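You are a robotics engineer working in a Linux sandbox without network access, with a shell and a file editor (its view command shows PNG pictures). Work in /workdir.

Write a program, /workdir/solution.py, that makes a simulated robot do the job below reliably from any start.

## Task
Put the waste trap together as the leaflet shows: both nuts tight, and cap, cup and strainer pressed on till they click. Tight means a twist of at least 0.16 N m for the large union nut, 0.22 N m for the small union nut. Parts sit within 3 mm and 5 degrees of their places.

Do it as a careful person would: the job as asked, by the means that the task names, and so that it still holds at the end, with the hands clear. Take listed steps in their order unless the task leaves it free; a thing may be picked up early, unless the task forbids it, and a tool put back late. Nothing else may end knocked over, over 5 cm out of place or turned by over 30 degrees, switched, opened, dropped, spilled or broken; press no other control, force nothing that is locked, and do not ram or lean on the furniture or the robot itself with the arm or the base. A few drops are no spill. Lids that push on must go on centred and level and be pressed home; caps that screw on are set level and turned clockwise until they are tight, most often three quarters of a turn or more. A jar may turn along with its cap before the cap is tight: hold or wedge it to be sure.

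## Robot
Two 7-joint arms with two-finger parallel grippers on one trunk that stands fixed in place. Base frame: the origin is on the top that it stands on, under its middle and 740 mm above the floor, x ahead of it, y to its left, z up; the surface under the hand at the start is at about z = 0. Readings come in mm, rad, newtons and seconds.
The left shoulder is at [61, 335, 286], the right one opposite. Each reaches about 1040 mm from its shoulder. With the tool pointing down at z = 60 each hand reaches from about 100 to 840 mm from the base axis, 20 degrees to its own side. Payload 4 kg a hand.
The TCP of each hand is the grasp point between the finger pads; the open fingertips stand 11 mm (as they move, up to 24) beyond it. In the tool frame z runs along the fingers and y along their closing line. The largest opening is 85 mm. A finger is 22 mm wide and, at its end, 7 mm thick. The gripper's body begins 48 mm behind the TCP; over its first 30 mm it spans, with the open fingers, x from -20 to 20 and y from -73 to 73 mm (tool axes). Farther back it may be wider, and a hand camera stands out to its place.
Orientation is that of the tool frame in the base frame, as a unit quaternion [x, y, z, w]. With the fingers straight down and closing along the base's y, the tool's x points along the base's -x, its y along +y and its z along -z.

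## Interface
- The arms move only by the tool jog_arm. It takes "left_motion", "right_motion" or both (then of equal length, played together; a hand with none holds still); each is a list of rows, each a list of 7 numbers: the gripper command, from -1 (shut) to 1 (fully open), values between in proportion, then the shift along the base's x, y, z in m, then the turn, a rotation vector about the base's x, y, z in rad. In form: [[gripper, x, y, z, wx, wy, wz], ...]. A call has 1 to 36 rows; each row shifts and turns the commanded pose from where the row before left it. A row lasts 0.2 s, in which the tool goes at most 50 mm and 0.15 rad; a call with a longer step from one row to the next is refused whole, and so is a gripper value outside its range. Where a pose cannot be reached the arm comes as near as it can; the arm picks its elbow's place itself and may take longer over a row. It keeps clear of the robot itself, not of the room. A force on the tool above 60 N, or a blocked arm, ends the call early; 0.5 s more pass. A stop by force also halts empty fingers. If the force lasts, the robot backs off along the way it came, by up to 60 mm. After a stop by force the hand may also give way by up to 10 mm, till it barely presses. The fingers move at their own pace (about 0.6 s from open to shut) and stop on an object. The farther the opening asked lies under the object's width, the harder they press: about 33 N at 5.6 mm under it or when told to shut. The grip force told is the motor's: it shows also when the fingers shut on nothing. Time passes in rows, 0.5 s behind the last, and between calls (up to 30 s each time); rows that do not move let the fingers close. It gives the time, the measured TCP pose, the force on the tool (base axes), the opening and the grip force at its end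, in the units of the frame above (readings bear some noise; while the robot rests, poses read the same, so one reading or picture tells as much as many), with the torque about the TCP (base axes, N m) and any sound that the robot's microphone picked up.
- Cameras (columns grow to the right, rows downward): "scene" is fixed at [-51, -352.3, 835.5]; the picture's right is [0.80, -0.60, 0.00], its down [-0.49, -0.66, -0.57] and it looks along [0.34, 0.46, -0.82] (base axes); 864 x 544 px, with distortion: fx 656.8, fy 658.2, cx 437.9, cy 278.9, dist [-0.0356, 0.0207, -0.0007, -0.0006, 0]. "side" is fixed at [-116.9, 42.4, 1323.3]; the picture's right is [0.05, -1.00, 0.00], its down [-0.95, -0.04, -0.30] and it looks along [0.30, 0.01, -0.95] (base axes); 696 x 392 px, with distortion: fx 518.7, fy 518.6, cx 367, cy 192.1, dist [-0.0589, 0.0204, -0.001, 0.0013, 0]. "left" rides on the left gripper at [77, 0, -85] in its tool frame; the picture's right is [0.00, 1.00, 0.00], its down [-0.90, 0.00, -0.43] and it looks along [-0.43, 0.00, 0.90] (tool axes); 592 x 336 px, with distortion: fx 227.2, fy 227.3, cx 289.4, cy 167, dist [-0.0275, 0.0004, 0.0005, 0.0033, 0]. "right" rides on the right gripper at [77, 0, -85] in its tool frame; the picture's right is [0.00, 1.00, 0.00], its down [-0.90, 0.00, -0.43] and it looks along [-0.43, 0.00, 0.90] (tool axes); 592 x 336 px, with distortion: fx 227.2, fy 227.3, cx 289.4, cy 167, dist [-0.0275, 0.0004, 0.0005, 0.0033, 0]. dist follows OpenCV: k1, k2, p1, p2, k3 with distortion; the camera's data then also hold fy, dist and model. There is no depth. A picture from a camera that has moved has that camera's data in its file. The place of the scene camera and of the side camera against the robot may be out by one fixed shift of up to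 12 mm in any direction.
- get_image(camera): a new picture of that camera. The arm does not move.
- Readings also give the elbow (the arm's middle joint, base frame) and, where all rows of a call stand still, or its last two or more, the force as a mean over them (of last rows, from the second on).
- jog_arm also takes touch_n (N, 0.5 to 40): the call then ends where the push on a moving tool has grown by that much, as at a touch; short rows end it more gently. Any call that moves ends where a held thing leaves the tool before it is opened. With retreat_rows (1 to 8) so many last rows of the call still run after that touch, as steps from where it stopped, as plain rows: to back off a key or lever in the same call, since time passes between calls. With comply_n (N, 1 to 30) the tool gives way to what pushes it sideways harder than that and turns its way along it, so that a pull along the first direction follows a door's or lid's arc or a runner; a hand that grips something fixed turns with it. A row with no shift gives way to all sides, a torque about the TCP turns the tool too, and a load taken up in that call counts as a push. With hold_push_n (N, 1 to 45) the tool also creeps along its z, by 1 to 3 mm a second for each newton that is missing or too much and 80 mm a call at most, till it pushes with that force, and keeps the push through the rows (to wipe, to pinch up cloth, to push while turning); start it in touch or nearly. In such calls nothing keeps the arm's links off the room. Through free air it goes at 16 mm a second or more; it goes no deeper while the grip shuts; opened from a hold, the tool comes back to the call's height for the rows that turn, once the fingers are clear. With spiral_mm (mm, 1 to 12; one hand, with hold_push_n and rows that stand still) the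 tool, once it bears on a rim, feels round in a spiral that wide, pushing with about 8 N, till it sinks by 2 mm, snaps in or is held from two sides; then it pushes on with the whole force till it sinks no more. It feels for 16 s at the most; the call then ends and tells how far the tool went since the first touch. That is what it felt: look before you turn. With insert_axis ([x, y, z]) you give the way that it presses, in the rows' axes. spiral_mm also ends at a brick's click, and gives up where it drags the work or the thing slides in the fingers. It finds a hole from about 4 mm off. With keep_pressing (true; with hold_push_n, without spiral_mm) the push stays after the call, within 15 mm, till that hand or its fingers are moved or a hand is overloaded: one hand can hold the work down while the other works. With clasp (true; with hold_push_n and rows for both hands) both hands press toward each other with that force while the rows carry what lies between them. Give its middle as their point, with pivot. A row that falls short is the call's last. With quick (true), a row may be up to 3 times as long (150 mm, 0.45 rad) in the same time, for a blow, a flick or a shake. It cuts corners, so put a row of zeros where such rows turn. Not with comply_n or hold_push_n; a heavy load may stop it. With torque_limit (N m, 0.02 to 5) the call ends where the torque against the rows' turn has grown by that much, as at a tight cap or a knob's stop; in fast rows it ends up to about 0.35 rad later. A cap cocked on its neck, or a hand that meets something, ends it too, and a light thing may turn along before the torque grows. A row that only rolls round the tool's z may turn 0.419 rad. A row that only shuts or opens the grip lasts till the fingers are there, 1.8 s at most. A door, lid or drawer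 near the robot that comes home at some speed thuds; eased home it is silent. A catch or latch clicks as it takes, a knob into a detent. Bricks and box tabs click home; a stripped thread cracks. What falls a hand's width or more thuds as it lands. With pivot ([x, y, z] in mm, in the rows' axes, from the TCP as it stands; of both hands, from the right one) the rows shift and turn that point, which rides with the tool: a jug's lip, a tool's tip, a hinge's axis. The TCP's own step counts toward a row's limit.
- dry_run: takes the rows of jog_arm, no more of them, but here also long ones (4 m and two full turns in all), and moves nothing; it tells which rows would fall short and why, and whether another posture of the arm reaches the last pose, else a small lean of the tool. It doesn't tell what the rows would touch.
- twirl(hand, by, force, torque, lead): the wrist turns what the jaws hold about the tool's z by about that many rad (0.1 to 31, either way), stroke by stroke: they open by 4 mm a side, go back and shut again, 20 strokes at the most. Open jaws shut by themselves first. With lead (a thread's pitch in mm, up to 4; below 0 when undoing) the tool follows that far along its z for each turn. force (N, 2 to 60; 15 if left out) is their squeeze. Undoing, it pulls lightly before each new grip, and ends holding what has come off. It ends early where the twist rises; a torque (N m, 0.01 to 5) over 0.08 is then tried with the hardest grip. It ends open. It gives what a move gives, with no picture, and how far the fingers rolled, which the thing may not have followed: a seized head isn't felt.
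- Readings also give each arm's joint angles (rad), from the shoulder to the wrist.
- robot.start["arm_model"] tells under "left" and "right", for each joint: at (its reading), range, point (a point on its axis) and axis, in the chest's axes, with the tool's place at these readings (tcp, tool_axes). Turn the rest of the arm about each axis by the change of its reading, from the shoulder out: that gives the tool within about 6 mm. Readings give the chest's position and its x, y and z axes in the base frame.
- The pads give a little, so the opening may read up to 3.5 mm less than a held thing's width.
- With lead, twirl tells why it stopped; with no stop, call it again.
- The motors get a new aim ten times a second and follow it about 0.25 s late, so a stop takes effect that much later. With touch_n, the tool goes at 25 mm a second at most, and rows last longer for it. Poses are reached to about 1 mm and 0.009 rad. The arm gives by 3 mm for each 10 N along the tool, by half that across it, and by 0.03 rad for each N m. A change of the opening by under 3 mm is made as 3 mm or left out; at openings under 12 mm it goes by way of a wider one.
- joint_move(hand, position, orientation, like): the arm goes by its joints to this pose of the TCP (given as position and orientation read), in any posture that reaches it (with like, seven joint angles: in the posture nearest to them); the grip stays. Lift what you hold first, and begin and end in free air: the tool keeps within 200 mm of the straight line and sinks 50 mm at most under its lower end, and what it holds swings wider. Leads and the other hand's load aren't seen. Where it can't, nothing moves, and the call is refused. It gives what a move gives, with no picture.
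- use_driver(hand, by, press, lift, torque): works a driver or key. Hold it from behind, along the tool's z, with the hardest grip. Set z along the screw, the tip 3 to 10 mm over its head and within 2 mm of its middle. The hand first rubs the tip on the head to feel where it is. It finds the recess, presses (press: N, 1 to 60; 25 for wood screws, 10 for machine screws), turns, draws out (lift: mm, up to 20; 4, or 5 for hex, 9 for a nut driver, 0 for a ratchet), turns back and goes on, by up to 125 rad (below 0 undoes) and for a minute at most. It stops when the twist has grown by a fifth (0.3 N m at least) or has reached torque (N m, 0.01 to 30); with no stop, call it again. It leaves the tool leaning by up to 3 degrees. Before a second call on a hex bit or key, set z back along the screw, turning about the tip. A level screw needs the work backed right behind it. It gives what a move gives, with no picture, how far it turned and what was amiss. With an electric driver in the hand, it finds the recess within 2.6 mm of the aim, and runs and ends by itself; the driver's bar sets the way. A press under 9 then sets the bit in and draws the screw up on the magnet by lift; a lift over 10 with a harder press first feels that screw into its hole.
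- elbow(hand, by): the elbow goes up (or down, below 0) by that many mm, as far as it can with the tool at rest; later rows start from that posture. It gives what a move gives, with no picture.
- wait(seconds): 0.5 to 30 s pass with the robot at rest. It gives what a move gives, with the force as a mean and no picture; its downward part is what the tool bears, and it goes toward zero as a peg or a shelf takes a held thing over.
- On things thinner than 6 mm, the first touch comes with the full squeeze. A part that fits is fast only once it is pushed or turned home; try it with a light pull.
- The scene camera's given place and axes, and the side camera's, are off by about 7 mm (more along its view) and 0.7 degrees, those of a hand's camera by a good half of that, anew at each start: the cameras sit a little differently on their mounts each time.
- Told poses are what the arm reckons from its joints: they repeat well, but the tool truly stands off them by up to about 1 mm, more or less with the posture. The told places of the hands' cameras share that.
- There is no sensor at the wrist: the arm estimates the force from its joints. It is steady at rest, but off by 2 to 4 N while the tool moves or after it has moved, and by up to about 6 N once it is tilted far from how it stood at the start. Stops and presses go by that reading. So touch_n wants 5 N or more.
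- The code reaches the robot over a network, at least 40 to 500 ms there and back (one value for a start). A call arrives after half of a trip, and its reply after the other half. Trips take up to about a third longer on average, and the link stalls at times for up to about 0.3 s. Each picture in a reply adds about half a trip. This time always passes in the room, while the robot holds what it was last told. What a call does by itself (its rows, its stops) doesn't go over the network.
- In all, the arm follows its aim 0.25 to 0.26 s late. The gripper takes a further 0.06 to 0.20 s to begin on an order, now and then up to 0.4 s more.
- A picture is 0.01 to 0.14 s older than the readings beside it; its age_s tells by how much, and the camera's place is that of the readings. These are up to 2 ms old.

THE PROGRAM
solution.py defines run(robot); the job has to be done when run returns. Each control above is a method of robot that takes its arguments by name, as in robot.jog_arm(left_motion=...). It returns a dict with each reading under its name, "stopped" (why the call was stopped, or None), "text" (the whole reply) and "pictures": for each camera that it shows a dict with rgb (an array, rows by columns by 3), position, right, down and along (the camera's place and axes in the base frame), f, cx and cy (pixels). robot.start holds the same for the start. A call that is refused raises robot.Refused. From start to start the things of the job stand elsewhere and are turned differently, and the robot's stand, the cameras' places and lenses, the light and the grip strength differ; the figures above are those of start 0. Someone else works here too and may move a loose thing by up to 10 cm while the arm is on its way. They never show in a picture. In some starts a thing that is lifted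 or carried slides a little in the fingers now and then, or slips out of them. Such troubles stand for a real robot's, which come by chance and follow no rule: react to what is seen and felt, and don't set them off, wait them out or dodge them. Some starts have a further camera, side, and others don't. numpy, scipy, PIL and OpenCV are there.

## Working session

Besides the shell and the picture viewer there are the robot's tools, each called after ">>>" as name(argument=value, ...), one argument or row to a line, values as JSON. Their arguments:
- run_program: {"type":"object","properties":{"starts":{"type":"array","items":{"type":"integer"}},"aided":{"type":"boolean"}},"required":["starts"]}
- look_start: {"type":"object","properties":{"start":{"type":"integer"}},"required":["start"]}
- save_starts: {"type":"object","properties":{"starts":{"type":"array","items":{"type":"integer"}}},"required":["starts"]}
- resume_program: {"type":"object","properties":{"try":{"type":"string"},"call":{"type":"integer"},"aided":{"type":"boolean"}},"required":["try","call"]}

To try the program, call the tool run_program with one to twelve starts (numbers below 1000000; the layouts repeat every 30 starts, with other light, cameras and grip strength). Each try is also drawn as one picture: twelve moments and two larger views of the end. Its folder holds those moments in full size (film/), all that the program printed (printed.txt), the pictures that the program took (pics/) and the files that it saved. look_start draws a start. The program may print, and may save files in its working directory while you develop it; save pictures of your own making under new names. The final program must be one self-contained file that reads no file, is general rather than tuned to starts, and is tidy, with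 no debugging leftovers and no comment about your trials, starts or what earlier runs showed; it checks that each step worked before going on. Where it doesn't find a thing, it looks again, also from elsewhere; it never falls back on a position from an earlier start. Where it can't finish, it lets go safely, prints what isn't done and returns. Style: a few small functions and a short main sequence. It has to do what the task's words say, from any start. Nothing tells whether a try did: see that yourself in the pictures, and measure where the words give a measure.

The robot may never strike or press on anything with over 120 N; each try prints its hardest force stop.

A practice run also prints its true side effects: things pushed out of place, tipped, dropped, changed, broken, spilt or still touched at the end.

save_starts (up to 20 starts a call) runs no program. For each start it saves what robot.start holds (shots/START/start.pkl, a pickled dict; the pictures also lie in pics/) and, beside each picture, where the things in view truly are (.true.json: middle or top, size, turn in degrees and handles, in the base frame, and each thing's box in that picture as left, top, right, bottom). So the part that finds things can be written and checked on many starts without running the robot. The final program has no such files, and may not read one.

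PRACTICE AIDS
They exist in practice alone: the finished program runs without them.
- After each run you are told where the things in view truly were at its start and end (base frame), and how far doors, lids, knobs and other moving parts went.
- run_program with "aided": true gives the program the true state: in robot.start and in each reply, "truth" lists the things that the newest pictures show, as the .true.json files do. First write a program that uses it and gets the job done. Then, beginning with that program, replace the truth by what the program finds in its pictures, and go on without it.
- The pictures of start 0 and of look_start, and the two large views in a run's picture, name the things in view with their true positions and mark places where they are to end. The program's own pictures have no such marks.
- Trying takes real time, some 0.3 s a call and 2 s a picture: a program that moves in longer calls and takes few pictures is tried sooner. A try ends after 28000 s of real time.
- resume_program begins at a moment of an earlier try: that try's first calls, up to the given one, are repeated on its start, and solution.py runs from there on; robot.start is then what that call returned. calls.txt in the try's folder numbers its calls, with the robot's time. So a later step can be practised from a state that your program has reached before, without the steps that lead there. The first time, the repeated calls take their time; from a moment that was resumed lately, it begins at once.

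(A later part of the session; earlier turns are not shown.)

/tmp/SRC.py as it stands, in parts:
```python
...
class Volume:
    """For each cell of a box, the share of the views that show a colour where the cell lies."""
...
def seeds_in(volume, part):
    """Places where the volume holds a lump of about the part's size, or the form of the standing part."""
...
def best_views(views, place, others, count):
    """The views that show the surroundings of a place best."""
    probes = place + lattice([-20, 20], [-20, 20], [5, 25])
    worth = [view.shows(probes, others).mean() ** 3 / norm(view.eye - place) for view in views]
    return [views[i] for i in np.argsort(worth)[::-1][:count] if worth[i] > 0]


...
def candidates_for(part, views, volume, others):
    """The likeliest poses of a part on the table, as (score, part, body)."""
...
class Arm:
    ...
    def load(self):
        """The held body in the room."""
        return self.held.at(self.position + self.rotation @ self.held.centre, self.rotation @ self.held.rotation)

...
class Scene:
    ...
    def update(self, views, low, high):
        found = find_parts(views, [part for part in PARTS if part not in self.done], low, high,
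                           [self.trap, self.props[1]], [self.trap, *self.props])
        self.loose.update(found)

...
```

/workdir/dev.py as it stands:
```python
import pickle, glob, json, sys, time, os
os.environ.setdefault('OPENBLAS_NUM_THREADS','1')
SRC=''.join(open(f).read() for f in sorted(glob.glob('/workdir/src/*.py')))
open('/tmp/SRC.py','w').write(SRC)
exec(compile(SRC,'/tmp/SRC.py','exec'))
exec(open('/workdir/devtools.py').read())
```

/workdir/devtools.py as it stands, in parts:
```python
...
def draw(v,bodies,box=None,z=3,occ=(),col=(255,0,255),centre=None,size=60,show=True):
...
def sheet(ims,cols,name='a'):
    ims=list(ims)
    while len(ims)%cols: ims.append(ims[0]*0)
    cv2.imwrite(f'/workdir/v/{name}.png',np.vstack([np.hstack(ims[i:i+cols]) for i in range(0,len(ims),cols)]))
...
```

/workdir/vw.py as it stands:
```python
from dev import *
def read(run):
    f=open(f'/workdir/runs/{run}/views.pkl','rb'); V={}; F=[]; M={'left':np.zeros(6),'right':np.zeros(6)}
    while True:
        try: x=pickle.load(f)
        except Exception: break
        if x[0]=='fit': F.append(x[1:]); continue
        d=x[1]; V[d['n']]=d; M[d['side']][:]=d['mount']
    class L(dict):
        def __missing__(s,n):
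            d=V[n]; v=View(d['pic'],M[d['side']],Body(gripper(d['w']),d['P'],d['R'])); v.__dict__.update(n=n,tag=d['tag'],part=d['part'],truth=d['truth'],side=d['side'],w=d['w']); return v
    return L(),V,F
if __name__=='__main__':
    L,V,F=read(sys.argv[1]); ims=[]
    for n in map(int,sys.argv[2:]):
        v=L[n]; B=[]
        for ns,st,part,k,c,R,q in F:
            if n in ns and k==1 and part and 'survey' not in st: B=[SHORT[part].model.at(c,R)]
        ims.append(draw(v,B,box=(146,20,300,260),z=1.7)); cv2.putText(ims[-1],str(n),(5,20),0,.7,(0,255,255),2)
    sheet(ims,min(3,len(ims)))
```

>>> run_program(
  starts=[33,38,47,32,48,60],
  aided=true,
)

```text
start 33: the program ran to its end; ended at 150 s after 68 calls; force stops 0; side effects: none; picture: runs/039_start33/film.png
truly, at the start (base frame, mm): bottle trap middle [224.0, 108.0, 59.0], turned -176.0 degrees; tail pipe middle [399.0, 145.0, 51.0], turned -123.0 degrees; hose tail middle [463.0, -56.0, 34.0], turned -178.0 degrees; large sealing ring middle [251.0, -75.0, 13.0], turned -38.0 degrees; small sealing ring middle [350.0, -141.0, 13.0], turned -33.0 degrees; sink gasket middle [255.0, 315.0, 19.0], turned -90.0 degrees; large union nut middle [215.0, 240.0, 22.0], turned -90.0 degrees; small union nut middle [159.0, -120.0, 20.0], turned 106.0 degrees; blanking cap middle [236.0, -136.0, 17.0], turned -124.0 degrees; waste cup middle [404.0, 320.0, 32.0], turned -113.0 degrees; sink strainer middle [393.0, -219.0, 19.0], turned 95.0 degrees; waste trap leaflet middle [565.0, 5.0, 133.0], turned -90.0 degrees; green work board middle [295.0, 80.0, 12.0], turned -90.0 degrees
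truly, at the end (base frame, mm): bottle trap middle [224.0, 108.0, 59.0], turned -176.0 degrees; tail pipe middle [399.0, 145.0, 51.0], turned -123.0 degrees; hose tail middle [463.0, -56.0, 34.0], turned -178.0 degrees; large sealing ring middle [251.0, -75.0, 13.0], turned -38.0 degrees; small sealing ring middle [350.0, -141.0, 13.0], turned -33.0 degrees; sink gasket middle [255.0, 315.0, 19.0], turned -90.0 degrees; large union nut middle [215.0, 240.0, 22.0], turned -90.0 degrees; small union nut middle [159.0, -120.0, 20.0], turned 106.0 degrees; blanking cap middle [236.0, -136.0, 17.0], turned -124.0 degrees; waste cup middle [404.0, 320.0, 32.0], turned -113.0 degrees; sink strainer middle [393.0, -219.0, 19.0], turned 95.0 degrees; tea towel middle [499.0, 754.0, 19.0], its own corners [[497.0, 874.0, 1.0], [452.0, 782.0, 1.0], [536.0, 627.0, 1.0], [449.0, 702.0, 21.0]], 20% lying open
hose tail: it is nowhere to be seen
hose tail: it is no longer where it was seen
hose tail: the right arm finds no clear way
hose tail: the right arm finds no clear way
hose tail: the right arm finds no clear way
not done: ['hose tail', 'tail pipe', 'small sealing ring', 'large sealing ring', 'large union nut', 'small union nut', 'blanking cap', 'waste cup', 'sink gasket', 'sink strainer']
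sim 149.4 real 279 cpu 41 views 28

start 38: the program ran to its end; ended at 373 s after 187 calls; force stops 0; side effects: none; picture: runs/039_start38/film.png
truly, at the start (base frame, mm): bottle trap middle [300.0, 75.0, 61.0], turned 173.0 degrees; tail pipe middle [466.0, 251.0, 51.0], turned 131.0 degrees; hose tail middle [454.0, -22.0, 47.0], turned 46.0 degrees; large sealing ring middle [373.0, 243.0, 13.0], turned -88.0 degrees; small sealing ring middle [339.0, -52.0, 13.0], turned -146.0 degrees; sink gasket middle [303.0, 321.0, 19.0], turned -88.0 degrees; large union nut middle [265.0, 245.0, 22.0], turned -88.0 degrees; small union nut middle [367.0, -114.0, 22.0], turned 102.0 degrees; blanking cap middle [240.0, -127.0, 17.0], turned 37.0 degrees; waste cup middle [394.0, 410.0, 26.0], turned -57.0 degrees; sink strainer middle [412.0, -202.0, 24.0], turned 57.0 degrees; waste trap leaflet middle [611.0, 60.0, 133.0], turned -89.0 degrees; green work board middle [349.0, 88.0, 12.0], turned -88.0 degrees
truly, at the end (base frame, mm): bottle trap middle [300.0, 75.0, 61.0], turned 173.0 degrees; tail pipe middle [345.0, 70.0, 131.0], turned 127.0 degrees; hose tail middle [246.0, 83.0, 127.0], turned 73.0 degrees; large sealing ring middle [345.0, 70.0, 170.0], turned -115.0 degrees; small sealing ring middle [246.0, 84.0, 118.0], turned 51.0 degrees; sink gasket middle [303.0, 321.0, 19.0], turned -88.0 degrees; large union nut middle [265.0, 245.0, 22.0], turned -88.0 degrees; small union nut middle [367.0, -114.0, 22.0], turned 102.0 degrees; blanking cap middle [240.0, -127.0, 17.0], turned 37.0 degrees; waste cup middle [394.0, 410.0, 26.0], turned -57.0 degrees; sink strainer middle [412.0, -202.0, 24.0], turned 57.0 degrees
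large sealing ring: the fingers find no room round it
large sealing ring: the fingers find no room round it
large sealing ring: the fingers find no room round it
not done: ['large sealing ring', 'large union nut', 'small union nut', 'blanking cap', 'waste cup', 'sink gasket', 'sink strainer']
sim 372.6 real 651 cpu 47 views 65

start 47: the program ran to its end; ended at 660 s after 246 calls; force stops 0; side effects: none; picture: runs/039_start47/film.png
truly, at the start (base frame, mm): bottle trap middle [341.0, -67.0, 61.0], turned -89.0 degrees; tail pipe middle [457.0, 113.0, 51.0], turned 177.0 degrees; hose tail middle [433.0, -257.0, 47.0], turned 53.0 degrees; large sealing ring middle [343.0, 100.0, 13.0], turned -113.0 degrees; small sealing ring middle [420.0, -370.0, 5.0], turned -81.0 degrees; sink gasket middle [298.0, 168.0, 19.0], turned -89.0 degrees; large union nut middle [201.0, 128.0, 20.0], turned 48.0 degrees; small union nut middle [294.0, -212.0, 22.0], turned -18.0 degrees; blanking cap middle [287.0, -367.0, 13.0], turned 9.0 degrees; waste cup middle [408.0, 206.0, 32.0], turned 23.0 degrees; sink strainer middle [357.0, -298.0, 27.0], turned -169.0 degrees; waste trap leaflet middle [615.0, -75.0, 133.0], turned -91.0 degrees; green work board middle [340.0, -67.0, 12.0], turned -89.0 degrees
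truly, at the end (base frame, mm): bottle trap middle [341.0, -67.0, 61.0], turned -89.0 degrees; tail pipe middle [340.0, -21.0, 131.0], turned 176.0 degrees; hose tail middle [341.0, -122.0, 127.0], turned 81.0 degrees; large sealing ring middle [343.0, 100.0, 13.0], turned -113.0 degrees; small sealing ring middle [420.0, -370.0, 5.0], turned -81.0 degrees; sink gasket middle [298.0, 168.0, 19.0], turned -89.0 degrees; large union nut middle [201.0, 128.0, 20.0], turned 48.0 degrees; small union nut middle [294.0, -212.0, 22.0], turned -18.0 degrees; blanking cap middle [287.0, -367.0, 13.0], turned 9.0 degrees; waste cup middle [408.0, 206.0, 32.0], turned 23.0 degrees; sink strainer middle [357.0, -298.0, 27.0], turned -169.0 degrees; tea towel middle [550.0, 604.0, 19.0], its own corners [[548.0, 724.0, 1.0], [502.0, 632.0, 1.0], [587.0, 477.0, 1.0], [499.0, 552.0, 21.0]], 20% lying open
small sealing ring: there is no room to look
small sealing ring: there is no room to look
small sealing ring: there is no room to look
small sealing ring: there is no room to look
small sealing ring: there is no room to look
not done: ['small sealing ring', 'large sealing ring', 'large union nut', 'small union nut', 'blanking cap', 'waste cup', 'sink gasket', 'sink strainer']
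sim 659.7 real 1149 cpu 145 views 106

start 32: the program ran to its end; ended at 265 s after 114 calls; force stops 0; side effects: none; picture: runs/039_start32/film.png
truly, at the start (base frame, mm): bottle trap middle [330.0, 60.0, 61.0], turned -15.0 degrees; tail pipe middle [461.0, 204.0, 51.0], turned -104.0 degrees; hose tail middle [490.0, 142.0, 39.0], turned 10.0 degrees; large sealing ring middle [477.0, 291.0, 12.0], turned 132.0 degrees; small sealing ring middle [242.0, -151.0, 13.0], turned 129.0 degrees; sink gasket middle [305.0, 265.0, 19.0], turned -90.0 degrees; large union nut middle [353.0, -123.0, 22.0], turned -7.0 degrees; small union nut middle [240.0, -85.0, 22.0], turned -168.0 degrees; blanking cap middle [333.0, -197.0, 17.0], turned -136.0 degrees; waste cup middle [405.0, 265.0, 32.0], turned -90.0 degrees; sink strainer middle [473.0, -242.0, 25.0], turned -47.0 degrees; waste trap leaflet middle [615.0, 30.0, 133.0], turned -90.0 degrees; green work board middle [345.0, 30.0, 12.0], turned -90.0 degrees
truly, at the end (base frame, mm): bottle trap middle [330.0, 60.0, 61.0], turned -15.0 degrees; tail pipe middle [286.0, 71.0, 131.0], turned -104.0 degrees; hose tail middle [383.0, 45.0, 127.0], turned 11.0 degrees; large sealing ring middle [478.0, 291.0, 12.0], turned 132.0 degrees; small sealing ring middle [383.0, 45.0, 118.0], turned 174.0 degrees; sink gasket middle [305.0, 265.0, 19.0], turned -90.0 degrees; large union nut middle [353.0, -123.0, 22.0], turned -7.0 degrees; small union nut middle [240.0, -85.0, 22.0], turned -168.0 degrees; blanking cap middle [333.0, -197.0, 17.0], turned -136.0 degrees; waste cup middle [405.0, 265.0, 32.0], turned -90.0 degrees; sink strainer middle [473.0, -242.0, 25.0], turned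 -47.0 degrees; green work board middle [345.0, 30.0, 12.0], turned -90.0 degrees; waste trap leaflet middle [615.0, 30.0, 133.0], turned -90.0 degrees
small sealing ring: the left arm finds no clear way
small sealing ring: the left arm finds no clear way
small sealing ring: the left arm finds no clear way
small sealing ring: the left arm finds no clear way
small sealing ring: the left arm finds no clear way
Traceback (most recent call last):
  File "<string>", line 78, in run
  File "SRC.py", line 1292, in run
    scene.use(None)
    ~~~~~~~~~^^^^^^
  File "SRC.py", line 844, in use
    self.arm.travel(*self.arm.parking(), self.obstacles(), 85)
    ~~~~~~~~~~~~~~~^^^^^^^^^^^^^^^^^^^^^^^^^^^^^^^^^^^^^^^^^^^
  File "SRC.py", line 776, in travel
    raise Mishap(f'the {self.side} arm finds no clear way')
<run_path>.Mishap: the left arm finds no clear way

sim 265.0 real 445 cpu 37 views 39

start 48: the program ran to its end; ended at 396 s after 186 calls; force stops 0; side effects: none; picture: runs/039_start48/film.png
truly, at the start (base frame, mm): bottle trap middle [346.0, 130.0, 61.0], turned -90.0 degrees; tail pipe middle [452.0, 237.0, 51.0], turned -72.0 degrees; hose tail middle [466.0, -67.0, 47.0], turned 42.0 degrees; large sealing ring middle [378.0, 366.0, 13.0], turned 60.0 degrees; small sealing ring middle [321.0, -159.0, 9.0], turned 103.0 degrees; sink gasket middle [305.0, 365.0, 19.0], turned -90.0 degrees; large union nut middle [241.0, 22.0, 22.0], turned 180.0 degrees; small union nut middle [235.0, -63.0, 22.0], turned 18.0 degrees; blanking cap middle [324.0, -112.0, 17.0], turned 100.0 degrees; waste cup middle [469.0, 376.0, 32.0], turned -96.0 degrees; sink strainer middle [429.0, -139.0, 27.0], turned 44.0 degrees; waste trap leaflet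 middle [615.0, 130.0, 133.0], turned -90.0 degrees; green work board middle [345.0, 130.0, 12.0], turned -90.0 degrees
truly, at the end (base frame, mm): bottle trap middle [346.0, 129.0, 61.0], turned -90.0 degrees; tail pipe middle [345.0, 174.0, 131.0], turned -67.0 degrees; hose tail middle [345.0, 74.0, 127.0], turned 56.0 degrees; large sealing ring middle [345.0, 174.0, 167.0], turned 23.0 degrees; small sealing ring middle [345.0, 74.0, 118.0], turned 78.0 degrees; sink gasket middle [305.0, 364.0, 19.0], turned -90.0 degrees; large union nut middle [241.0, 21.0, 22.0], turned 180.0 degrees; small union nut middle [235.0, -64.0, 22.0], turned 19.0 degrees; blanking cap middle [324.0, -113.0, 17.0], turned 100.0 degrees; waste cup middle [469.0, 375.0, 32.0], turned -96.0 degrees; sink strainer middle [429.0, -140.0, 27.0], turned 44.0 degrees
large sealing ring: it slipped out of the fingers
large sealing ring: the fingers did not close on it
large sealing ring: the fingers find no room round it
large sealing ring: the fingers find no room round it
not done: ['large sealing ring', 'large union nut', 'small union nut', 'blanking cap', 'waste cup', 'sink gasket', 'sink strainer']
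sim 395.9 real 735 cpu 56 views 68

start 60: the program ran to its end; ended at 391 s after 160 calls; force stops 0; side effects: none; picture: runs/039_start60/film.png
truly, at the start (base frame, mm): bottle trap middle [276.0, 46.0, 61.0], turned 95.0 degrees; tail pipe middle [408.0, 142.0, 51.0], turned 115.0 degrees; hose tail middle [438.0, 7.0, 39.0], turned -130.0 degrees; large sealing ring middle [290.0, 240.0, 13.0], turned -90.0 degrees; small sealing ring middle [402.0, -148.0, 13.0], turned -175.0 degrees; sink gasket middle [255.0, 315.0, 19.0], turned -90.0 degrees; large union nut middle [215.0, 240.0, 22.0], turned -90.0 degrees; small union nut middle [167.0, -90.0, 22.0], turned -18.0 degrees; blanking cap middle [251.0, -172.0, 17.0], turned 20.0 degrees; waste cup middle [401.0, 358.0, 32.0], turned 136.0 degrees; sink strainer middle [318.0, -174.0, 27.0], turned -174.0 degrees; waste trap leaflet middle [565.0, 80.0, 133.0], turned -90.0 degrees; green work board middle [295.0, 80.0, 12.0], turned -90.0 degrees
truly, at the end (base frame, mm): bottle trap middle [276.0, 46.0, 61.0], turned 95.0 degrees; tail pipe middle [281.0, 1.0, 131.0], turned 115.0 degrees; hose tail middle [272.0, 101.0, 127.0], turned -114.0 degrees; large sealing ring middle [281.0, 0.0, 170.0], turned -106.0 degrees; small sealing ring middle [273.0, 100.0, 118.0], turned 65.0 degrees; sink gasket middle [255.0, 315.0, 19.0], turned -90.0 degrees; large union nut middle [215.0, 240.0, 22.0], turned -90.0 degrees; small union nut middle [167.0, -90.0, 22.0], turned -18.0 degrees; blanking cap middle [251.0, -172.0, 17.0], turned 20.0 degrees; waste cup middle [401.0, 358.0, 32.0], turned 136.0 degrees; sink strainer middle [318.0, -174.0, 27.0], turned -174.0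 degrees; tea towel middle [499.0, 754.0, 19.0], its own corners [[497.0, 874.0, 1.0], [452.0, 782.0, 1.0], [536.0, 627.0, 1.0], [449.0, 702.0, 21.0]], 20% lying open
large sealing ring: the fingers find no room round it
large sealing ring: the fingers find no room round it
large sealing ring: the fingers find no room round it
large sealing ring: the fingers find no room round it
not done: ['large sealing ring', 'large union nut', 'small union nut', 'blanking cap', 'waste cup', 'sink gasket', 'sink strainer']
sim 390.7 real 694 cpu 46 views 58
```

```bash
cd /workdir; for s in 38 60 48; do ./lgp 039_start$s blue 200 | grep -v "^ *[0-9.]* [<>] \(track\|confirm\|agree\|offset\|engaged\|seated\)" | sed -n '12,36p' | cut -c1-150; echo; done
```

```text
 269.6 view 46 ([373.0, 243.0, 13.0], 0) T[344.8, 70.5, 0. ] 173.0
 269.6 refine v[44, 45, 46] solids 1 <[373.7 241.5 12.9] t0.6> d[ 0.1 -0. 0.4] rot[-0.2 0.5 0. ] q 0.63 
 272.6 . l [381.7 228.3 36. ] f [ 2.1 -0.3 2.1] w 24.8 0.1 
 273.6 . l [381.6 228.3 35.9] f [ 1.7 -0.1 1.9] w 7.6 32.1 
 274.8 . l [381.8 228.3 61.7] f [ 0.4 -0.2 0.3] w 7.6 33.4 
 274.8 > put_on blue [call 130]
 277.7 . l [345.4 52.1 223.2] f [2.4 0.6 1.5] w 7.6 32.8 
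 277.7 > line_up blue [call 131]
 277.7 view 47 ([345.0, 69.0, 201.0], 2) T[344.8, 70.5, 0. ] 173.0
 277.7 refine v[47] solids 1 <[344.6 68. 199.1] t1.9> d[-0.8 -0.5 0.2] rot[0.6 1.7 0. ] q 0.51 
 277.7 refine v[47] solids 1 <[344.7 67.9 199.2] t2.0> d[-0.7 -0.6 0.2] rot[0.7 1.8 0. ] q 0.52 
 277.7 refine v[47] solids 10 <[345.5 69.2 0. ] t0.0> d[-0.2 0. 0. ] rot[0. 0. 0.4] q 0.54 
 278.7 . l [346.3 53.6 224.1] f [1.6 0.9 1. ] w 7.6 32.9 
 278.7 > hook_on blue [call 133]
 279.7 . l [345.6 60.7 211.7] f [ 0.6 0.7 -0.2] w 7.6 33.0 
 281.1 . l [345.8 62.3 205.5] f [0.9 0.5 0.6] w 7.6 32.2 
 282.3 . l [345.1 57.1 205.8] f [0. 0.4 0.5] w 7.6 33.2 
 283.8 . l [345.9 55.9 201.4] f [ 0.1 -0.7 0.9] w 8.1 32.2 ["row 5: TOUCH"]
 285.0 . l [346. 55.8 201.3] f [ 0.1 0.2 -1.4] w 17.6 0.1 
 286.0 . l [344.8 59.7 231.2] f [ 1.7 -0.8 -0.9] w 17.6 0.0 
 286.0 < put_on True
 286.0 > inspect blue [call 139]
 287.7 . l [345.5 69.7 177. ] f [2.2 0.1 1.5] w 84.8 0.1 
 287.7 view 48 ([346.0, 69.0, 171.0], 16) T[344.8, 70.5, 0. ] 173.0
 292.7 . l [345.4 68.7 178.7] f [0.1 0.5 0.3] w 84.8 0.1 

 300.6 . r [289.8 224.2 91.4] f [ 0.1 -0.1 -0.9] w 24.0 0.0 
 300.6 view 43 ([290.0, 240.0, 13.0], 0) T[280.9, 1.3, 0. ] 95.0
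 300.6 refine v[41, 42, 43] solids 1 <[289.6 240.5 13.1] t0.7> d[-0. 0. 0.6] rot[0.6 0.4 0. ] q 0.66 
 304.4 . r [289.9 223.5 36.5] f [-0.8 1.2 -0.2] w 24.0 0.1 
 305.9 . r [289.9 223.4 36.5] f [-0.9 1.1 0. ] w 8.0 41.4 
 307.4 . r [290.2 223.7 62. ] f [-0.5 1.2 -0.5] w 8.0 41.2 
 307.4 > put_on blue [call 119]
 311.0 . r [275.8 -12.5 223.7] f [-0.8 1.8 0.4] w 8.0 41.0 
 311.0 > line_up blue [call 120]
 311.0 view 44 ([280.0, 4.0, 200.0], 0) T[280.9, 1.3, 0. ] 95.0
 311.0 refine v[44] solids 1 <[279.5 4.7 199.5] t0.3> d[-0.5 1.5 0.1] rot[ 0.4 0.4 -0. ] q 0.55 
 311.0 refine v[44] solids 1 <[279.5 4.7 199.5] t0.6> d[-0.5 1.5 0.1] rot[-0.2 -0. -0. ] q 0.54 
 311.0 refine v[44] solids 10 <[281. 2.1 0. ] t0.0> d[-0.1 -0.8 0. ] rot[ 0. 0. -0.] q 0.54 
 312.9 . r [277.1 -15. 223.3] f [-0.9 2. 1. ] w 8.0 41.1 
 312.9 view 45 ([282.0, 1.0, 200.0], 0) T[280.9, 1.3, 0. ] 95.0
 312.9 refine v[45] solids 1 <[280.5 2.1 199.1] t0.4> d[-0.4 -0.1 0.1] rot[ 0. 0.1 -0. ] q 0.55 
 312.9 refine v[45] solids 1 <[280.5 2.1 199.1] t0.6> d[-0.4 -0. 0.1] rot[-0.6 -0.3 -0. ] q 0.55 
 312.9 refine v[45] solids 10 <[280.9 2. 0. ] t0.0> d[-0.2 -0.2 0. ] rot[0. 0. 0.] q 0.56 
 312.9 > hook_on blue [call 123]
 315.0 . r [280.1 -7.3 212.5] f [-1.1 0.7 0.6] w 8.0 41.1 
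 316.8 . r [280.1 -7.5 205.3] f [0.3 1.1 1.8] w 8.0 40.9 
 318.2 . r [277.7 -11. 205.8] f [-0.1 0.2 1.1] w 8.0 40.8 
 320.7 . r [277.6 -14.4 198. ] f [0.6 1.2 0.8] w 8.0 40.6 ["row 6: TOUCH; the commanded pose now lies on the row's line, as far along as the tool go"]
 322.0 . r [277.6 -14.6 198. ] f [ 0.8 0.4 -0.8] w 18.0 0.1 
 323.3 . r [278. -12.1 227.9] f [-0.1 -0.2 -0.4] w 18.0 0.1 

 258.5 view 44 ([378.0, 365.0, 13.0], 0) T[345., 174., 0.] -90.0
 258.5 refine v[42, 43, 44] solids 1 <[377.5 363.2 13.1] t0.7> d[-0. -0.1 0.6] rot[-0. 0.7 -0. ] q 0.66 
 261.7 . l [389. 351.7 36.5] f [ 0.9 -0.9 1.6] w 24.4 0.1 
 263.0 . l [389. 351.7 36.6] f [ 0.4 -0.9 1.7] w 8.1 44.0 
 264.2 . l [388.7 351.4 61.9] f [ 0.3 0.2 -0.3] w 8.1 43.9 
 264.2 > put_on blue [call 121]
 266.7 . l [383.2 250.8 223.5] f [0.5 0.1 0. ] w 0.0 31.2 ['heard: thud', 'row 9: the held thing left the tool; SYNC']
 266.7 ! put_on it slipped out of the fingers
 266.7 ! advance it slipped out of the fingers
 266.7 > recover blue [call 122]
 267.7 . l [383.3 250.9 223.4] f [ 0.6 -0.1 0.1] w 10.0 0.1 
 268.8 . l [382.8 250.4 254.1] f [ 0.5 -0.6 -1.6] w 10.0 0.1 
 268.8 > search [383.2 250.8 223.5] [call 124]
 270.3 . l [383.8 251.2 189.5] f [ 0.7 -1. 0.4] w 85.1 0.1 
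 270.3 view 45 ([381.0, 304.0, 13.0], 0) T[345., 174., 0.] -90.0
 275.4 . l [384. 251.4 190.3] f [-1.3 -0.2 0.4] w 85.1 0.0 
 275.4 view 46 ([381.0, 304.0, 13.0], 0) T[345., 174., 0.] -90.0
 282.7 . l [365.2 281. 189.5] f [ 0.1 -0.8 -0.3] w 85.1 0.1 
 282.7 view 47 ([381.0, 304.0, 13.0], 0) T[345., 174., 0.] -90.0
 287.8 . l [413.6 233.1 190.2] f [-1.2 -0.1 -0.3] w 85.1 0.1 
 287.8 view 48 ([381.0, 304.0, 13.0], 0) T[345., 174., 0.] -90.0
 291.6 . l [401. 281.1 190.2] f [ 0.3 -1.6 -0.7] w 85.1 0.1 
 291.6 view 49 ([381.0, 304.0, 13.0], 0) T[345., 174., 0.] -90.0
 297.7 . l [365.4 220. 189.7] f [ 0.3 -0.1 0.2] w 85.1 0.1 
 297.7 view 50 ([381.0, 304.0, 13.0], 0) T[345., 174., 0.] -90.0
```

```bash
cd /workdir; ./lgp 039_start38 blue 200 | grep -v "^ *[0-9.]* [<>] \(track\|confirm\|agree\)" | sed -n '38,52p' | cut -c1-150; echo;  ./lgp 039_start60 blue 200 | grep -v "^ *[0-9.]* [<>] \(track\|confirm\|agree\)" | sed -n '40,56p' | cut -c1-150; echo; ./lgp 039_start48 blue 200 | grep -v "^ *[0-9.]* [<>] \(track\|confirm\|agree\|offset\|engaged\|seated\)" | sed -n '37,105p' | grep -v refine| cut -c1-150
```

```text
 292.7 . l [345.4 68.7 178.7] f [0.1 0.5 0.3] w 84.8 0.1 
 292.7 view 49 ([346.0, 69.0, 171.0], 16) T[344.8, 70.5, 0. ] 173.0
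 300.5 . l [345.4 105.4 177.5] f [ 0.5 -0.3 2.6] w 84.8 0.1 
 300.5 view 50 ([346.0, 69.0, 171.0], 16) T[344.8, 70.5, 0. ] 173.0
 300.5 refine v[48, 49, 50] solids 10 <[345.9 68.8 0. ] t0.0> d[ 0.4 -0.4 0. ] rot[ 0. 0. -0.6] q 0.48 
 300.5 refine v[48, 49, 50] solids 1 <[346.4 68.2 113.2] t2.5> d[ 0.4 -0.6 -4.3] rot[-0.9 2.3 0.1] q 0.44 
 300.5 refine v[48, 49, 50] solids 1 <[346.7 67.9 171.8] t163.9> d[ 0. 0.1 -0.2] rot[-0.3 0.5 0.1] q 0.47 
 300.5 refine v[48, 49, 50] solids 1 <[346.8 67.8 171.7] t16.0> d[-0.5 -0.2 -1.7] rot[ 2.6 5.1 -0.3] q 0.45 
 300.5 refine v[48, 49, 50] solids 1 <[346.8 67.9 171.7] t16.1> d[-0.1 -0.1 -0.5] rot[0. 1.4 0.1] q 0.46 
 300.5 < offset (1.20, 54.28, 0.28)
 300.5 < seated False
 300.5 > advance blue [call 145]
 300.5 < offset (1.20, 54.28, 0.28)
 300.5 < engaged False
 300.5 > pick_up blue [call 145]

 323.3 > inspect blue [call 129]
 325.5 . r [280.8 1.6 176.9] f [0.3 0.9 0.4] w 85.2 0.0 
 325.5 view 46 ([281.0, 0.0, 170.0], 12) T[280.9, 1.3, 0. ] 95.0
 331.3 . r [280.9 1.8 177.6] f [0.4 1.2 0.6] w 85.2 0.1 
 331.3 view 47 ([281.0, 0.0, 170.0], 12) T[280.9, 1.3, 0. ] 95.0
 335.1 . r [245.6 1.9 176.9] f [-1. 1.1 1.8] w 85.2 0.1 
 335.1 view 48 ([281.0, 0.0, 170.0], 12) T[280.9, 1.3, 0. ] 95.0
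 335.1 refine v[46, 47, 48] solids 10 <[280.7 1.6 0. ] t0.0> d[-0.1 -0.3 0. ] rot[ 0. 0. -0.4] q 0.50 
 335.1 refine v[46, 47, 48] solids 1 <[282. 0.8 112.7] t3.0> d[ 1.2 -0.8 -4.8] rot[ 1.8 -2.4 -0.1] q 0.44 
 335.1 refine v[46, 47, 48] solids 1 <[281.2 0.8 170.6] t11.1> d[ 0.1 -0. -0.4] rot[-0.3 -1.1 -0.2] q 0.51 
 335.1 refine v[46, 47, 48] solids 1 <[281.2 0.8 170.6] t11.1> d[-0.5 0.4 -2. ] rot[3.4 4.5 0.4] q 0.51 
 335.1 refine v[46, 47, 48] solids 1 <[281.2 0.8 170.6] t11.1> d[ 0.1 0. -0.4] rot[ 0.4 -1.3 -0.3] q 0.51 
 335.1 < offset (0.95, 53.11, 0.19)
 335.1 < seated False
 335.1 > advance blue [call 135]
 335.1 < offset (0.95, 53.11, 0.19)
 335.1 < engaged False

 297.7 < find_parts {blue:<[380.8 301.5 12.5] t0.0>, gasket:<[304.3 362.5 18.5] t0.0>, cup:<[468.8 373.3 32. ] t0.0>}
 297.7 > advance blue [call 136]
 297.7 > pick_up blue [call 136]
 297.7 < plan_grasp G(left [376.6 285.7 36.7] slant 0 open 24 [-0.15 0.55 2.27 0. 0.32 0.11])
 309.6 . l [381.3 361.3 83.2] f [-0.7 1.3 -0.6] w 85.1 0.0 
 309.6 view 51 ([381.0, 304.0, 13.0], 0) T[345., 174., 0.] -90.0
 314.0 . l [410.7 319.2 82.1] f [-0.3 0.2 -0.5] w 85.1 0.1 
 314.0 view 52 ([381.0, 304.0, 13.0], 0) T[345., 174., 0.] -90.0
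 314.0 < plan_grasp G(left [380.6 285. 36.7] slant 0 open 24 [-0.15 0.56 2.25 -0. 0.33 -0.15])
 316.6 . l [381.1 285.3 91.5] f [-1.2 -0.1 0.6] w 24.4 0.0 
 316.6 view 53 ([381.0, 304.0, 13.0], 0) T[345., 174., 0.] -90.0
 319.7 . l [380.8 285.2 36.5] f [ 0.9 0.2 -0.2] w 24.4 0.0 
 321.0 . l [380.9 285.2 36.8] f [0.8 0.2 0.1] w 8.1 43.6 
 322.3 . l [381. 285.3 61.7] f [ 0.7 -0.7 -1.4] w 8.1 43.8 
 322.3 > put_on blue [call 145]
 325.0 . l [339.8 156.2 223.8] f [ 0. 0.8 -1.1] w 8.1 43.9 
 325.0 > line_up blue [call 146]
 325.0 view 54 ([344.0, 173.0, 201.0], 5) T[345., 174., 0.] -90.0
 326.3 . l [342.6 157.8 224.4] f [-0.3 -0.2 0.3] w 8.1 44.0 
 326.3 view 55 ([347.0, 173.0, 201.0], 3) T[345., 174., 0.] -90.0
 326.3 > hook_on blue [call 149]
 327.8 . l [344.4 167. 212.5] f [-0.3 -1. -0.3] w 8.1 43.1 
 329.2 . l [343.9 166.4 206.1] f [-1.3 -0.6 -0.3] w 8.1 44.1 
 330.5 . l [344.1 161.6 205.7] f [-1.6 0.4 1.2] w 8.1 43.6 
 332.5 . l [342.2 159.5 199.3] f [-0.5 -0.3 0.2] w 8.5 43.9 ["row 6: TOUCH"]
 333.6 . l [342.2 159.6 199.2] f [-0.6 -0.4 0.3] w 18.9 0.1 
 334.6 . l [343.9 163.8 229.1] f [-0.8 -0.1 -2.8] w 18.9 0.1 
 334.6 < put_on True
 334.6 > inspect blue [call 155]
 336.6 . l [344.2 172.4 177.2] f [ 0.3 -0.3 1.9] w 85.1 0.1 
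 336.6 view 56 ([346.0, 172.0, 172.0], 22) T[345., 174., 0.] -90.0
 340.9 . l [344.3 172.9 177.9] f [ 0.1 0. -0.6] w 85.1 0.1 
 340.9 view 57 ([346.0, 172.0, 172.0], 22) T[345., 174., 0.] -90.0
 348.3 . l [362.3 203.1 177.2] f [-0.1 -0.2 0.2] w 85.1 0.1 
 348.3 view 58 ([346.0, 172.0, 172.0], 22) T[345., 174., 0.] -90.0
 348.3 > advance blue [call 161]
 348.3 > pick_up blue [call 161]
 348.3 < plan_grasp G(left [340.9 174.8 200.8] slant 22 open 24 [-0.57 0.44 1.74 0.05 1.34 1.68])
 351.8 . l [294. 140.6 242.2] f [ 0.7 -0.5 -0.1] w 85.1 0.0 
 351.8 view 59 ([346.0, 172.0, 172.0], 22) T[345., 174., 0.] -90.0
 356.1 . l [345.6 135.6 242.4] f [-0.2 -0.6 1. ] w 85.1 0.1 
 356.1 view 60 ([346.0, 172.0, 172.0], 22) T[345., 174., 0.] -90.0
 356.1 < plan_grasp G(left [340.6 174.9 200.9] slant 21 open 24 [-0.56 0.43 1.75 0.05 1.33 1.68])
 359.1 . l [355.8 162.3 252.3] f [-0.5 -0.2 0.9] w 24.4 0.1 
 359.1 view 61 ([346.0, 172.0, 172.0], 22) T[345., 174., 0.] -90.0
 362.5 . l [340.6 173.7 201.4] f [-0.2 -0.3 2.9] w 24.4 0.0 
 364.1 . l [339.8 174.4 200.4] f [0. 0.4 0.2] w 0.0 32.2 
 364.1 ! pick_up the fingers did not close on it
 364.1 ! advance the fingers did not close on it
 364.1 > recover blue [call 169]
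 365.2 . l [339.8 174.4 200.4] f [0.2 0.4 0.3] w 10.0 0.1 
 366.2 . l [349.3 167.5 228.8] f [-1.2 0.5 -0.9] w 10.0 0.1 
 366.2 > inspect blue [call 171]
```

```bash
cd /workdir; ./lgp 039_start47 red 14 | cut -c1-170; echo; ./lgp 039_start32 red 200 | grep -v "^ *[0-9.]* [<>] \(track\|confirm\|agree\|offset\|engaged\|seated\)" | sed -n '1,45p' | grep -v refine | cut -c1-150; echo; ./lg 039_start33 85 150 | grep -v "^ *[0-9.]* [<>] \(track\|offset\|engaged\|seated\)" | cut -c1-420 | grep -v " view "
```

```text
 209.6 > install red [call 84]
 209.6 > advance red [call 84]
 209.6 < offset (260.78, -113.00, 0.00)
 209.6 < engaged False
 209.6 > pick_up red [call 84]
 209.6 < plan_grasp G(left [ 410. -357.6 29.2] slant 45 open 21 [-0.87 1.17 1.09 -1.11 0.7 1.79])
 215.6 . r [ 310.2 -540.1 340.3] f [0.1 0.3 0. ] w 84.9 0.0 
 215.6 ! pick_up there is no room to look
 215.6 ! advance there is no room to look
 215.6 > recover red [call 85]
 216.5 . l [309.5 540. 341.1] f [ 1.1 -3.7 2.2] w 85.2 0.1 
 217.7 . l [309.4 539.7 371. ] f [-0.6 -5.3 0.8] w 85.2 0.0 
 217.7 > search [308.7 539.8 340.7] [call 87]
 220.7 . l [256.9 569.8 189.9] f [ 2.2 -3.9 3.1] w 85.2 0.0 

 211.4 > install red [call 87]
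 211.4 > advance red [call 87]
 211.4 > pick_up red [call 87]
 211.4 < plan_grasp G(left [ 231.8 -163.4 37.2] slant 45 open 21 [-1.66 0.96 1.66 1.04 0.95 -2.49])
 217.9 . r [ 310. -539.2 339.7] f [ 0.5 -0.3 0.1] w 85.0 0.0 
 224.4 . l [ 292.9 -120.8 82. ] f [ 1.7 0. -0.4] w 85.3 0.1 
 224.4 view 35 ([242.0, -151.0, 13.0], 0) T[286.3, 70.7, 0. ] -15.0
 229.4 . l [ 272.3 -168. 83. ] f [ 0.6 3.5 -2.5] w 85.3 0.0 
 229.4 view 36 ([242.0, -151.0, 13.0], 0) T[286.3, 70.7, 0. ] -15.0
 229.4 < plan_grasp G(left [ 232.4 -162.2 37.2] slant 45 open 21 [-1.66 0.95 1.67 1.05 0.95 -2.49])
 233.9 . l [ 193.8 -162.7 76.2] f [ 1.9 1.7 -1.1] w 21.2 0.0 
 233.9 view 37 ([242.0, -151.0, 13.0], 0) T[286.3, 70.7, 0. ] -15.0
 237.7 . l [ 232.3 -161.6 37.9] f [-1.3 2.8 -0.9] w 21.2 0.0 
 239.1 . l [ 232.3 -161.3 37.6] f [-1.1 2.3 -1.2] w 4.3 38.2 
 240.7 . l [ 231.7 -161.6 63.1] f [ 0.6 1.4 -4.4] w 4.3 37.6 
 240.7 > put_on red [call 97]
 244.3 . l [381.8 29.8 223.7] f [-2.1 2. -1.9] w 4.3 38.3 
 244.3 > line_up red [call 98]
 244.3 view 38 ([383.0, 46.0, 200.0], 3) T[286.3, 70.7, 0. ] -15.0
 246.0 . l [381.8 28.7 223.8] f [-2.3 2.7 -0.5] w 4.3 38.3 
 246.0 > hook_on red [call 100]
 247.4 . l [377.4 36.6 206.2] f [ 1.8 1.2 -0.2] w 4.3 38.2 
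 249.1 . l [377.3 36.4 198.6] f [1. 1.5 0.1] w 4.3 38.2 
 250.6 . l [379.2 31.9 198.7] f [-0.3 3.4 -1.3] w 4.3 38.3 
 252.4 . l [381.9 29.2 190.6] f [-0.3 2.7 3.3] w 4.3 38.3 
 254.1 . l [382.1 28.6 192. ] f [2.1 1.7 1.6] w 13.7 0.0 
 255.4 . l [362.5 20.5 210.8] f [-0.1 2.8 -2.3] w 14.0 0.0 
 255.4 < put_on True
 255.4 > inspect red [call 106]
 255.4 ! inspect the left arm finds no clear way
 255.4 ! advance the left arm finds no clear way
 255.4 > recover red [call 106]
 256.6 . l [362.4 20.8 210.3] f [ 0. 2.6 -2. ] w 14.0 0.1 
 258.0 . l [343.4 11.3 232.5] f [ 1.3 2.3 -2.8] w 14.0 0.1 
 258.0 > inspect red [call 108]
 258.0 ! inspect the left arm finds no clear way
 258.0 ! recover the left arm finds no clear way
 258.0 > recover red [call 108]
 259.1 . l [343.6 11.5 232.2] f [ 1. 2.7 -2.7] w 14.0 0.0 
 260.4 . l [324.5 2.2 253.7] f [ 2.6 2.8 -3.3] w 14.0 0.1 

 111.9 . r [203.2 106.6 158. ] f [ 0. -1.8 -0.5] w 85.2 0.0 q3 0.5 q7 -1.0 
 112.9 . r [203.1 106.7 188.8] f [ 1.1 -0.5 -0.9] w 85.2 0.0 q3 0.5 q7 -1.0 
 112.9 > inspect hose [call 45]
 114.2 . r [168.9 105.9 186.5] f [ 2.8 0.9 -0.8] w 85.2 0.1 q3 0.5 q7 -1.1 
 119.2 . r [169. 105.9 187. ] f [ 0. -1. -1.2] w 85.2 0.0 q3 -0.1 q7 1.2 
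 122.0 . r [168.7 140.6 186.6] f [-0.6 -1.3 -0.4] w 85.2 0.1 q3 0.1 q7 0.3 
 122.0 refine v[20, 21, 22] solids 7 <[268.5 112.4 0. ] t0.0> d[-0.3 -0.8 0. ] rot[ 0. 0. -0.1] q 0.53 
 122.0 refine v[20, 21, 22] solids 1 <[169.8 106.4 127.5] t5.7> d[1. 1.2 0.5] rot[-3.9 4.2 -0. ] q 0.24 
 122.0 refine v[20, 21, 22] solids 1 <[167.1 124.6 140. ] t143.3> d[0.4 1.7 1.3] rot[ 0.7 -1. 0.7] q 0.31 
 122.0 refine v[20, 21, 22] solids 1 <[172.7 110.9 123. ] t153.7> d[-1.4 -0.7 -0.9] rot[ 5.9 -9.3 2.2] q 0.25 
 122.0 refine v[20, 21, 22] solids 1 <[182.1 105.8 142.4] t24.6> d[1.8 0.8 1.7] rot[-1.2 -3.1 0.6] q 0.25 
 122.0 > advance hose [call 51]
 122.0 > pick_up hose [call 51]
 122.0 < plan_grasp G(right [169.4 112.8 141.3] slant 55 open 37 [0.85 0.6 2.43 2.06 0.9 0.31])
 128.3 . r [197.6 72.6 210.1] f [-0.4 0.3 -1.3] w 85.2 0.1 q3 0.0 q7 0.9 
 132.5 . r [201.6 124.8 210.2] f [1.2 0.2 1.4] w 85.2 0.1 q3 0.5 q7 -1.0 
 132.5 > confirm hose [call 55]
 132.5 refine v[23, 24] solids 1 <[171.1 125.3 140.8] t144.4> d[4. 0.7 0.8] rot[ 1.2 1.6 -1.2] q 0.22 
 132.5 < agreement 0.23
 132.5 ! confirm it is no longer where it was seen
 132.5 ! pick_up it is no longer where it was seen
 132.5 ! advance it is no longer where it was seen
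 132.5 > recover hose [call 55]
 133.6 . r [201.8 124.7 210.3] f [1.3 0.1 1.4] w 85.2 0.0 q3 0.5 q7 -1.0 
 134.6 . r [202.2 124.8 240.8] f [ 0.3 -0.5 -0.7] w 85.2 0.0 q3 0.5 q7 -1.0 
 134.6 > inspect hose [call 57]
 136.2 . r [168.2 105.2 186.1] f [-0.5 0. 0.5] w 85.2 0.2 q3 0.5 q7 -1.1 
 136.2 ! inspect the right arm finds no clear way
 136.2 ! recover the right arm finds no clear way
 136.2 > recover hose [call 59]
 137.4 . r [168.1 105.1 186.9] f [-0.6 0. 0.6] w 85.2 0.0 q3 0.5 q7 -1.1 
 138.4 . r [169.3 105. 216.6] f [ 0.5 -0.9 -0.3] w 85.2 0.1 q3 0.5 q7 -1.1 
 138.4 > inspect hose [call 61]
 139.7 . r [168.1 105.2 186.6] f [ 0.5 -0.6 0.6] w 85.2 0.0 q3 0.5 q7 -1.1 
 139.7 ! inspect the right arm finds no clear way
 139.7 ! recover the right arm finds no clear way
 139.7 > recover hose [call 63]
 140.9 . r [168. 105.1 187. ] f [ 0.2 -0.5 0.6] w 85.2 0.1 q3 0.5 q7 -1.1 
 141.9 . r [168.4 105.6 217.5] f [-1.5 -1.6 -0.7] w 85.2 0.0 q3 0.5 q7 -1.1 
 141.9 > inspect hose [call 65]
 143.2 . r [168.6 105.4 186. ] f [ 0.3 -0.1 -0.9] w 85.2 0.1 q3 0.5 q7 -1.1 
 143.2 ! inspect the right arm finds no clear way
 143.2 ! recover the right arm finds no clear way
 143.2 < install False
 149.4 . r [ 309. -540.7 339.9] f [ 1.2 0.6 -1.4] w 85.2 0.1 q3 0.9 q7 1.7 
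```

```bash
cd /workdir; grep -h find_parts runs/039_*/log.txt | cut -c1-520 | head -8; cat > /tmp/a.py <<'E'
import sys; sys.path.insert(0,'/workdir')
from vw import *
L,V,F=read('039_start33'); ims=[]
views=[L[n] for n in range(20)]
d=pickle.load(open('/workdir/runs/039_start33/state_hose.pkl','rb')); tr=TRAP.at(*d['trap']); bo,le=[B.at(*x) for B,x in zip((BOARD,LEAFLET),d['props'])]
T={}; [T.update(v.truth) for v in views]; print(T['hose tail'])
c=np.array(T['hose tail']['centre'])
near=best_views(views,c,[tr,bo,le],6); print([v.n for v in near])
vol=Volume(views,'neutral',*TABLE,2.5,[tr,le]); print(seeds_in(vol,HOSE))
C=list(candidates_for(HOSE,views,vol,[tr,bo,le]))
for s,p,b in C: print(round(s,2),b.centre,b.axis)
sheet([draw(v,[],centre=c,size=70,z=3) for v in near],3)
E
python /tmp/a.py
```

```text
  95.7   < find_parts {cap:<[ 332.7 -196.6   17. ] t0.0>, red:<[ 241.5 -150.9   12.5] t0.0>, blue:<[477.3 291.7  12.3] t21.9>, lnut:<[ 352.6 -123.    21.5] t0.0>, snut:<[239.4 -84.6  21.5] t0.0>, gasket:<[305.5 266.6  18.5] t0.0>, pipe:<[461.  205.2  50.5] t0.0>, strainer:<[ 472.6 -241.    24.3] t24.7>, hose:<[489.9 143.2  39. ] t0.0>, cup:<[405.  266.2  32. ] t0.0>}
  82.0   < find_parts {red:<[ 350.5 -140.7   12.5] t0.0>, blue:<[251.3 -74.5  12.5] t0.0>, pipe:<[400.1 146.2  50.5] t0.0>, strainer:<[ 393.4 -218.3   19. ] t0.0>, cap:<[ 237.1 -135.5   17. ] t0.0>, gasket:<[255.8 316.   18.5] t0.0>, snut:<[ 158.7 -120.3   19. ] t19.6>, lnut:<[215.9 241.2  21.5] t0.0>, cup:<[404.9 320.9  32. ] t0.0>}
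  82.0   < find_parts {blue:<[373.5 241.5  12.5] t0.0>, red:<[339.  -53.2  12.5] t0.0>, pipe:<[466.4 249.3  50.5] t0.0>, strainer:<[ 412.1 -202.5   23.8] t22.1>, gasket:<[303.5 319.6  18.5] t0.0>, cap:<[ 240.5 -128.4   17. ] t0.0>, lnut:<[264.8 244.1  21.5] t0.0>, hose:<[454.8 -23.   47. ] t0.0>, snut:<[ 367.4 -115.1   21.5] t0.0>, cup:<[394.4 408.8  26.6] t72.7>}
 101.1   < find_parts {blue:<[342.8 101.3  12.5] t0.0>, strainer:<[ 356.7 -298.3   27. ] t0.0>, pipe:<[456.8 113.9  50.5] t0.0>, gasket:<[297.2 169.1  18.5] t0.0>, red:<[ 419.6 -370.1    4.5] t0.0>, snut:<[ 293.4 -212.1   21.5] t0.0>, hose:<[ 432.4 -256.3   47. ] t0.0>, lnut:<[201.4 128.6  20.8] t13.5>, cup:<[407.5 207.5  32. ] t0.0>, cap:<[ 286.2 -367.8   10.6] t19.6>}
 248.5     < find_parts {}
 300.9     < find_parts {strainer:<[ 356.6 -298.2   27. ] t0.0>, blue:<[342.9 101.3  12.5] t0.0>, gasket:<[297.3 169.6  18.5] t0.0>, cap:<[ 285.8 -366.6   12.1] t90.5>, lnut:<[201.  128.8  20.7] t13.4>, snut:<[ 293.1 -212.    21.5] t0.0>, red:<[ 419.8 -370.1    4.5] t0.0>, cup:<[407.2 207.5  32. ] t0.0>}
 357.4     < find_parts {}
 410.2     < find_parts {strainer:<[ 356.8 -298.1   27. ] t0.0>, blue:<[342.8 101.5  12.5] t0.0>, gasket:<[297.1 169.5  18.5] t0.0>, snut:<[ 293.  -212.3   21.5] t0.0>, lnut:<[200.6 128.7  20.4] t12.6>, red:<[ 419.4 -370.     4.5] t0.0>, cup:<[406.5 207.1  32. ] t0.0>, cap:<[ 286.1 -368.4    9.3] t17.2>}
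{'name': 'hose tail', 'centre': [463.0, -56.0, 34.0], 'size': [21.0, 21.0, 78.0], 'yaw': -178.0, 'tilt': 46, 'foot_top_z': [-1.0, 69.0]}
[13, 12, 3, 10, 14, 15]
[array([395. , 142.5]), array([205., 230.]), array([400. , 302.5]), array([ 110., -325.]), array([402.5, 310. ]), array([110., 310.]), array([607.5, 440. ]), array([ 607.5, -442.5]), array([ 392.5, -215. ]), array([ 165., -120.]), array([ 607.5, -197.5]), array([607.5, 505. ]), array([227.5, 230. ]), array([ 607.5, -277.5])]
0.46 [395.17 142.72  54.45] [-0.02 -0.02 -1.  ]
0.45 [395.06 142.36  57.29] [-0.02  0.01  1.  ]
0.44 [395.05 142.3   57.2 ] [-0.02  0.01  1.  ]
0.46 [395.24 142.92  52.45] [-0.02 -0.08 -1.  ]
0.49 [ 177.22 -102.69   31.36] [0.2  0.76 0.61]
0.51 [ 176.66 -101.91   31.19] [-0.16 -0.8  -0.58]
```

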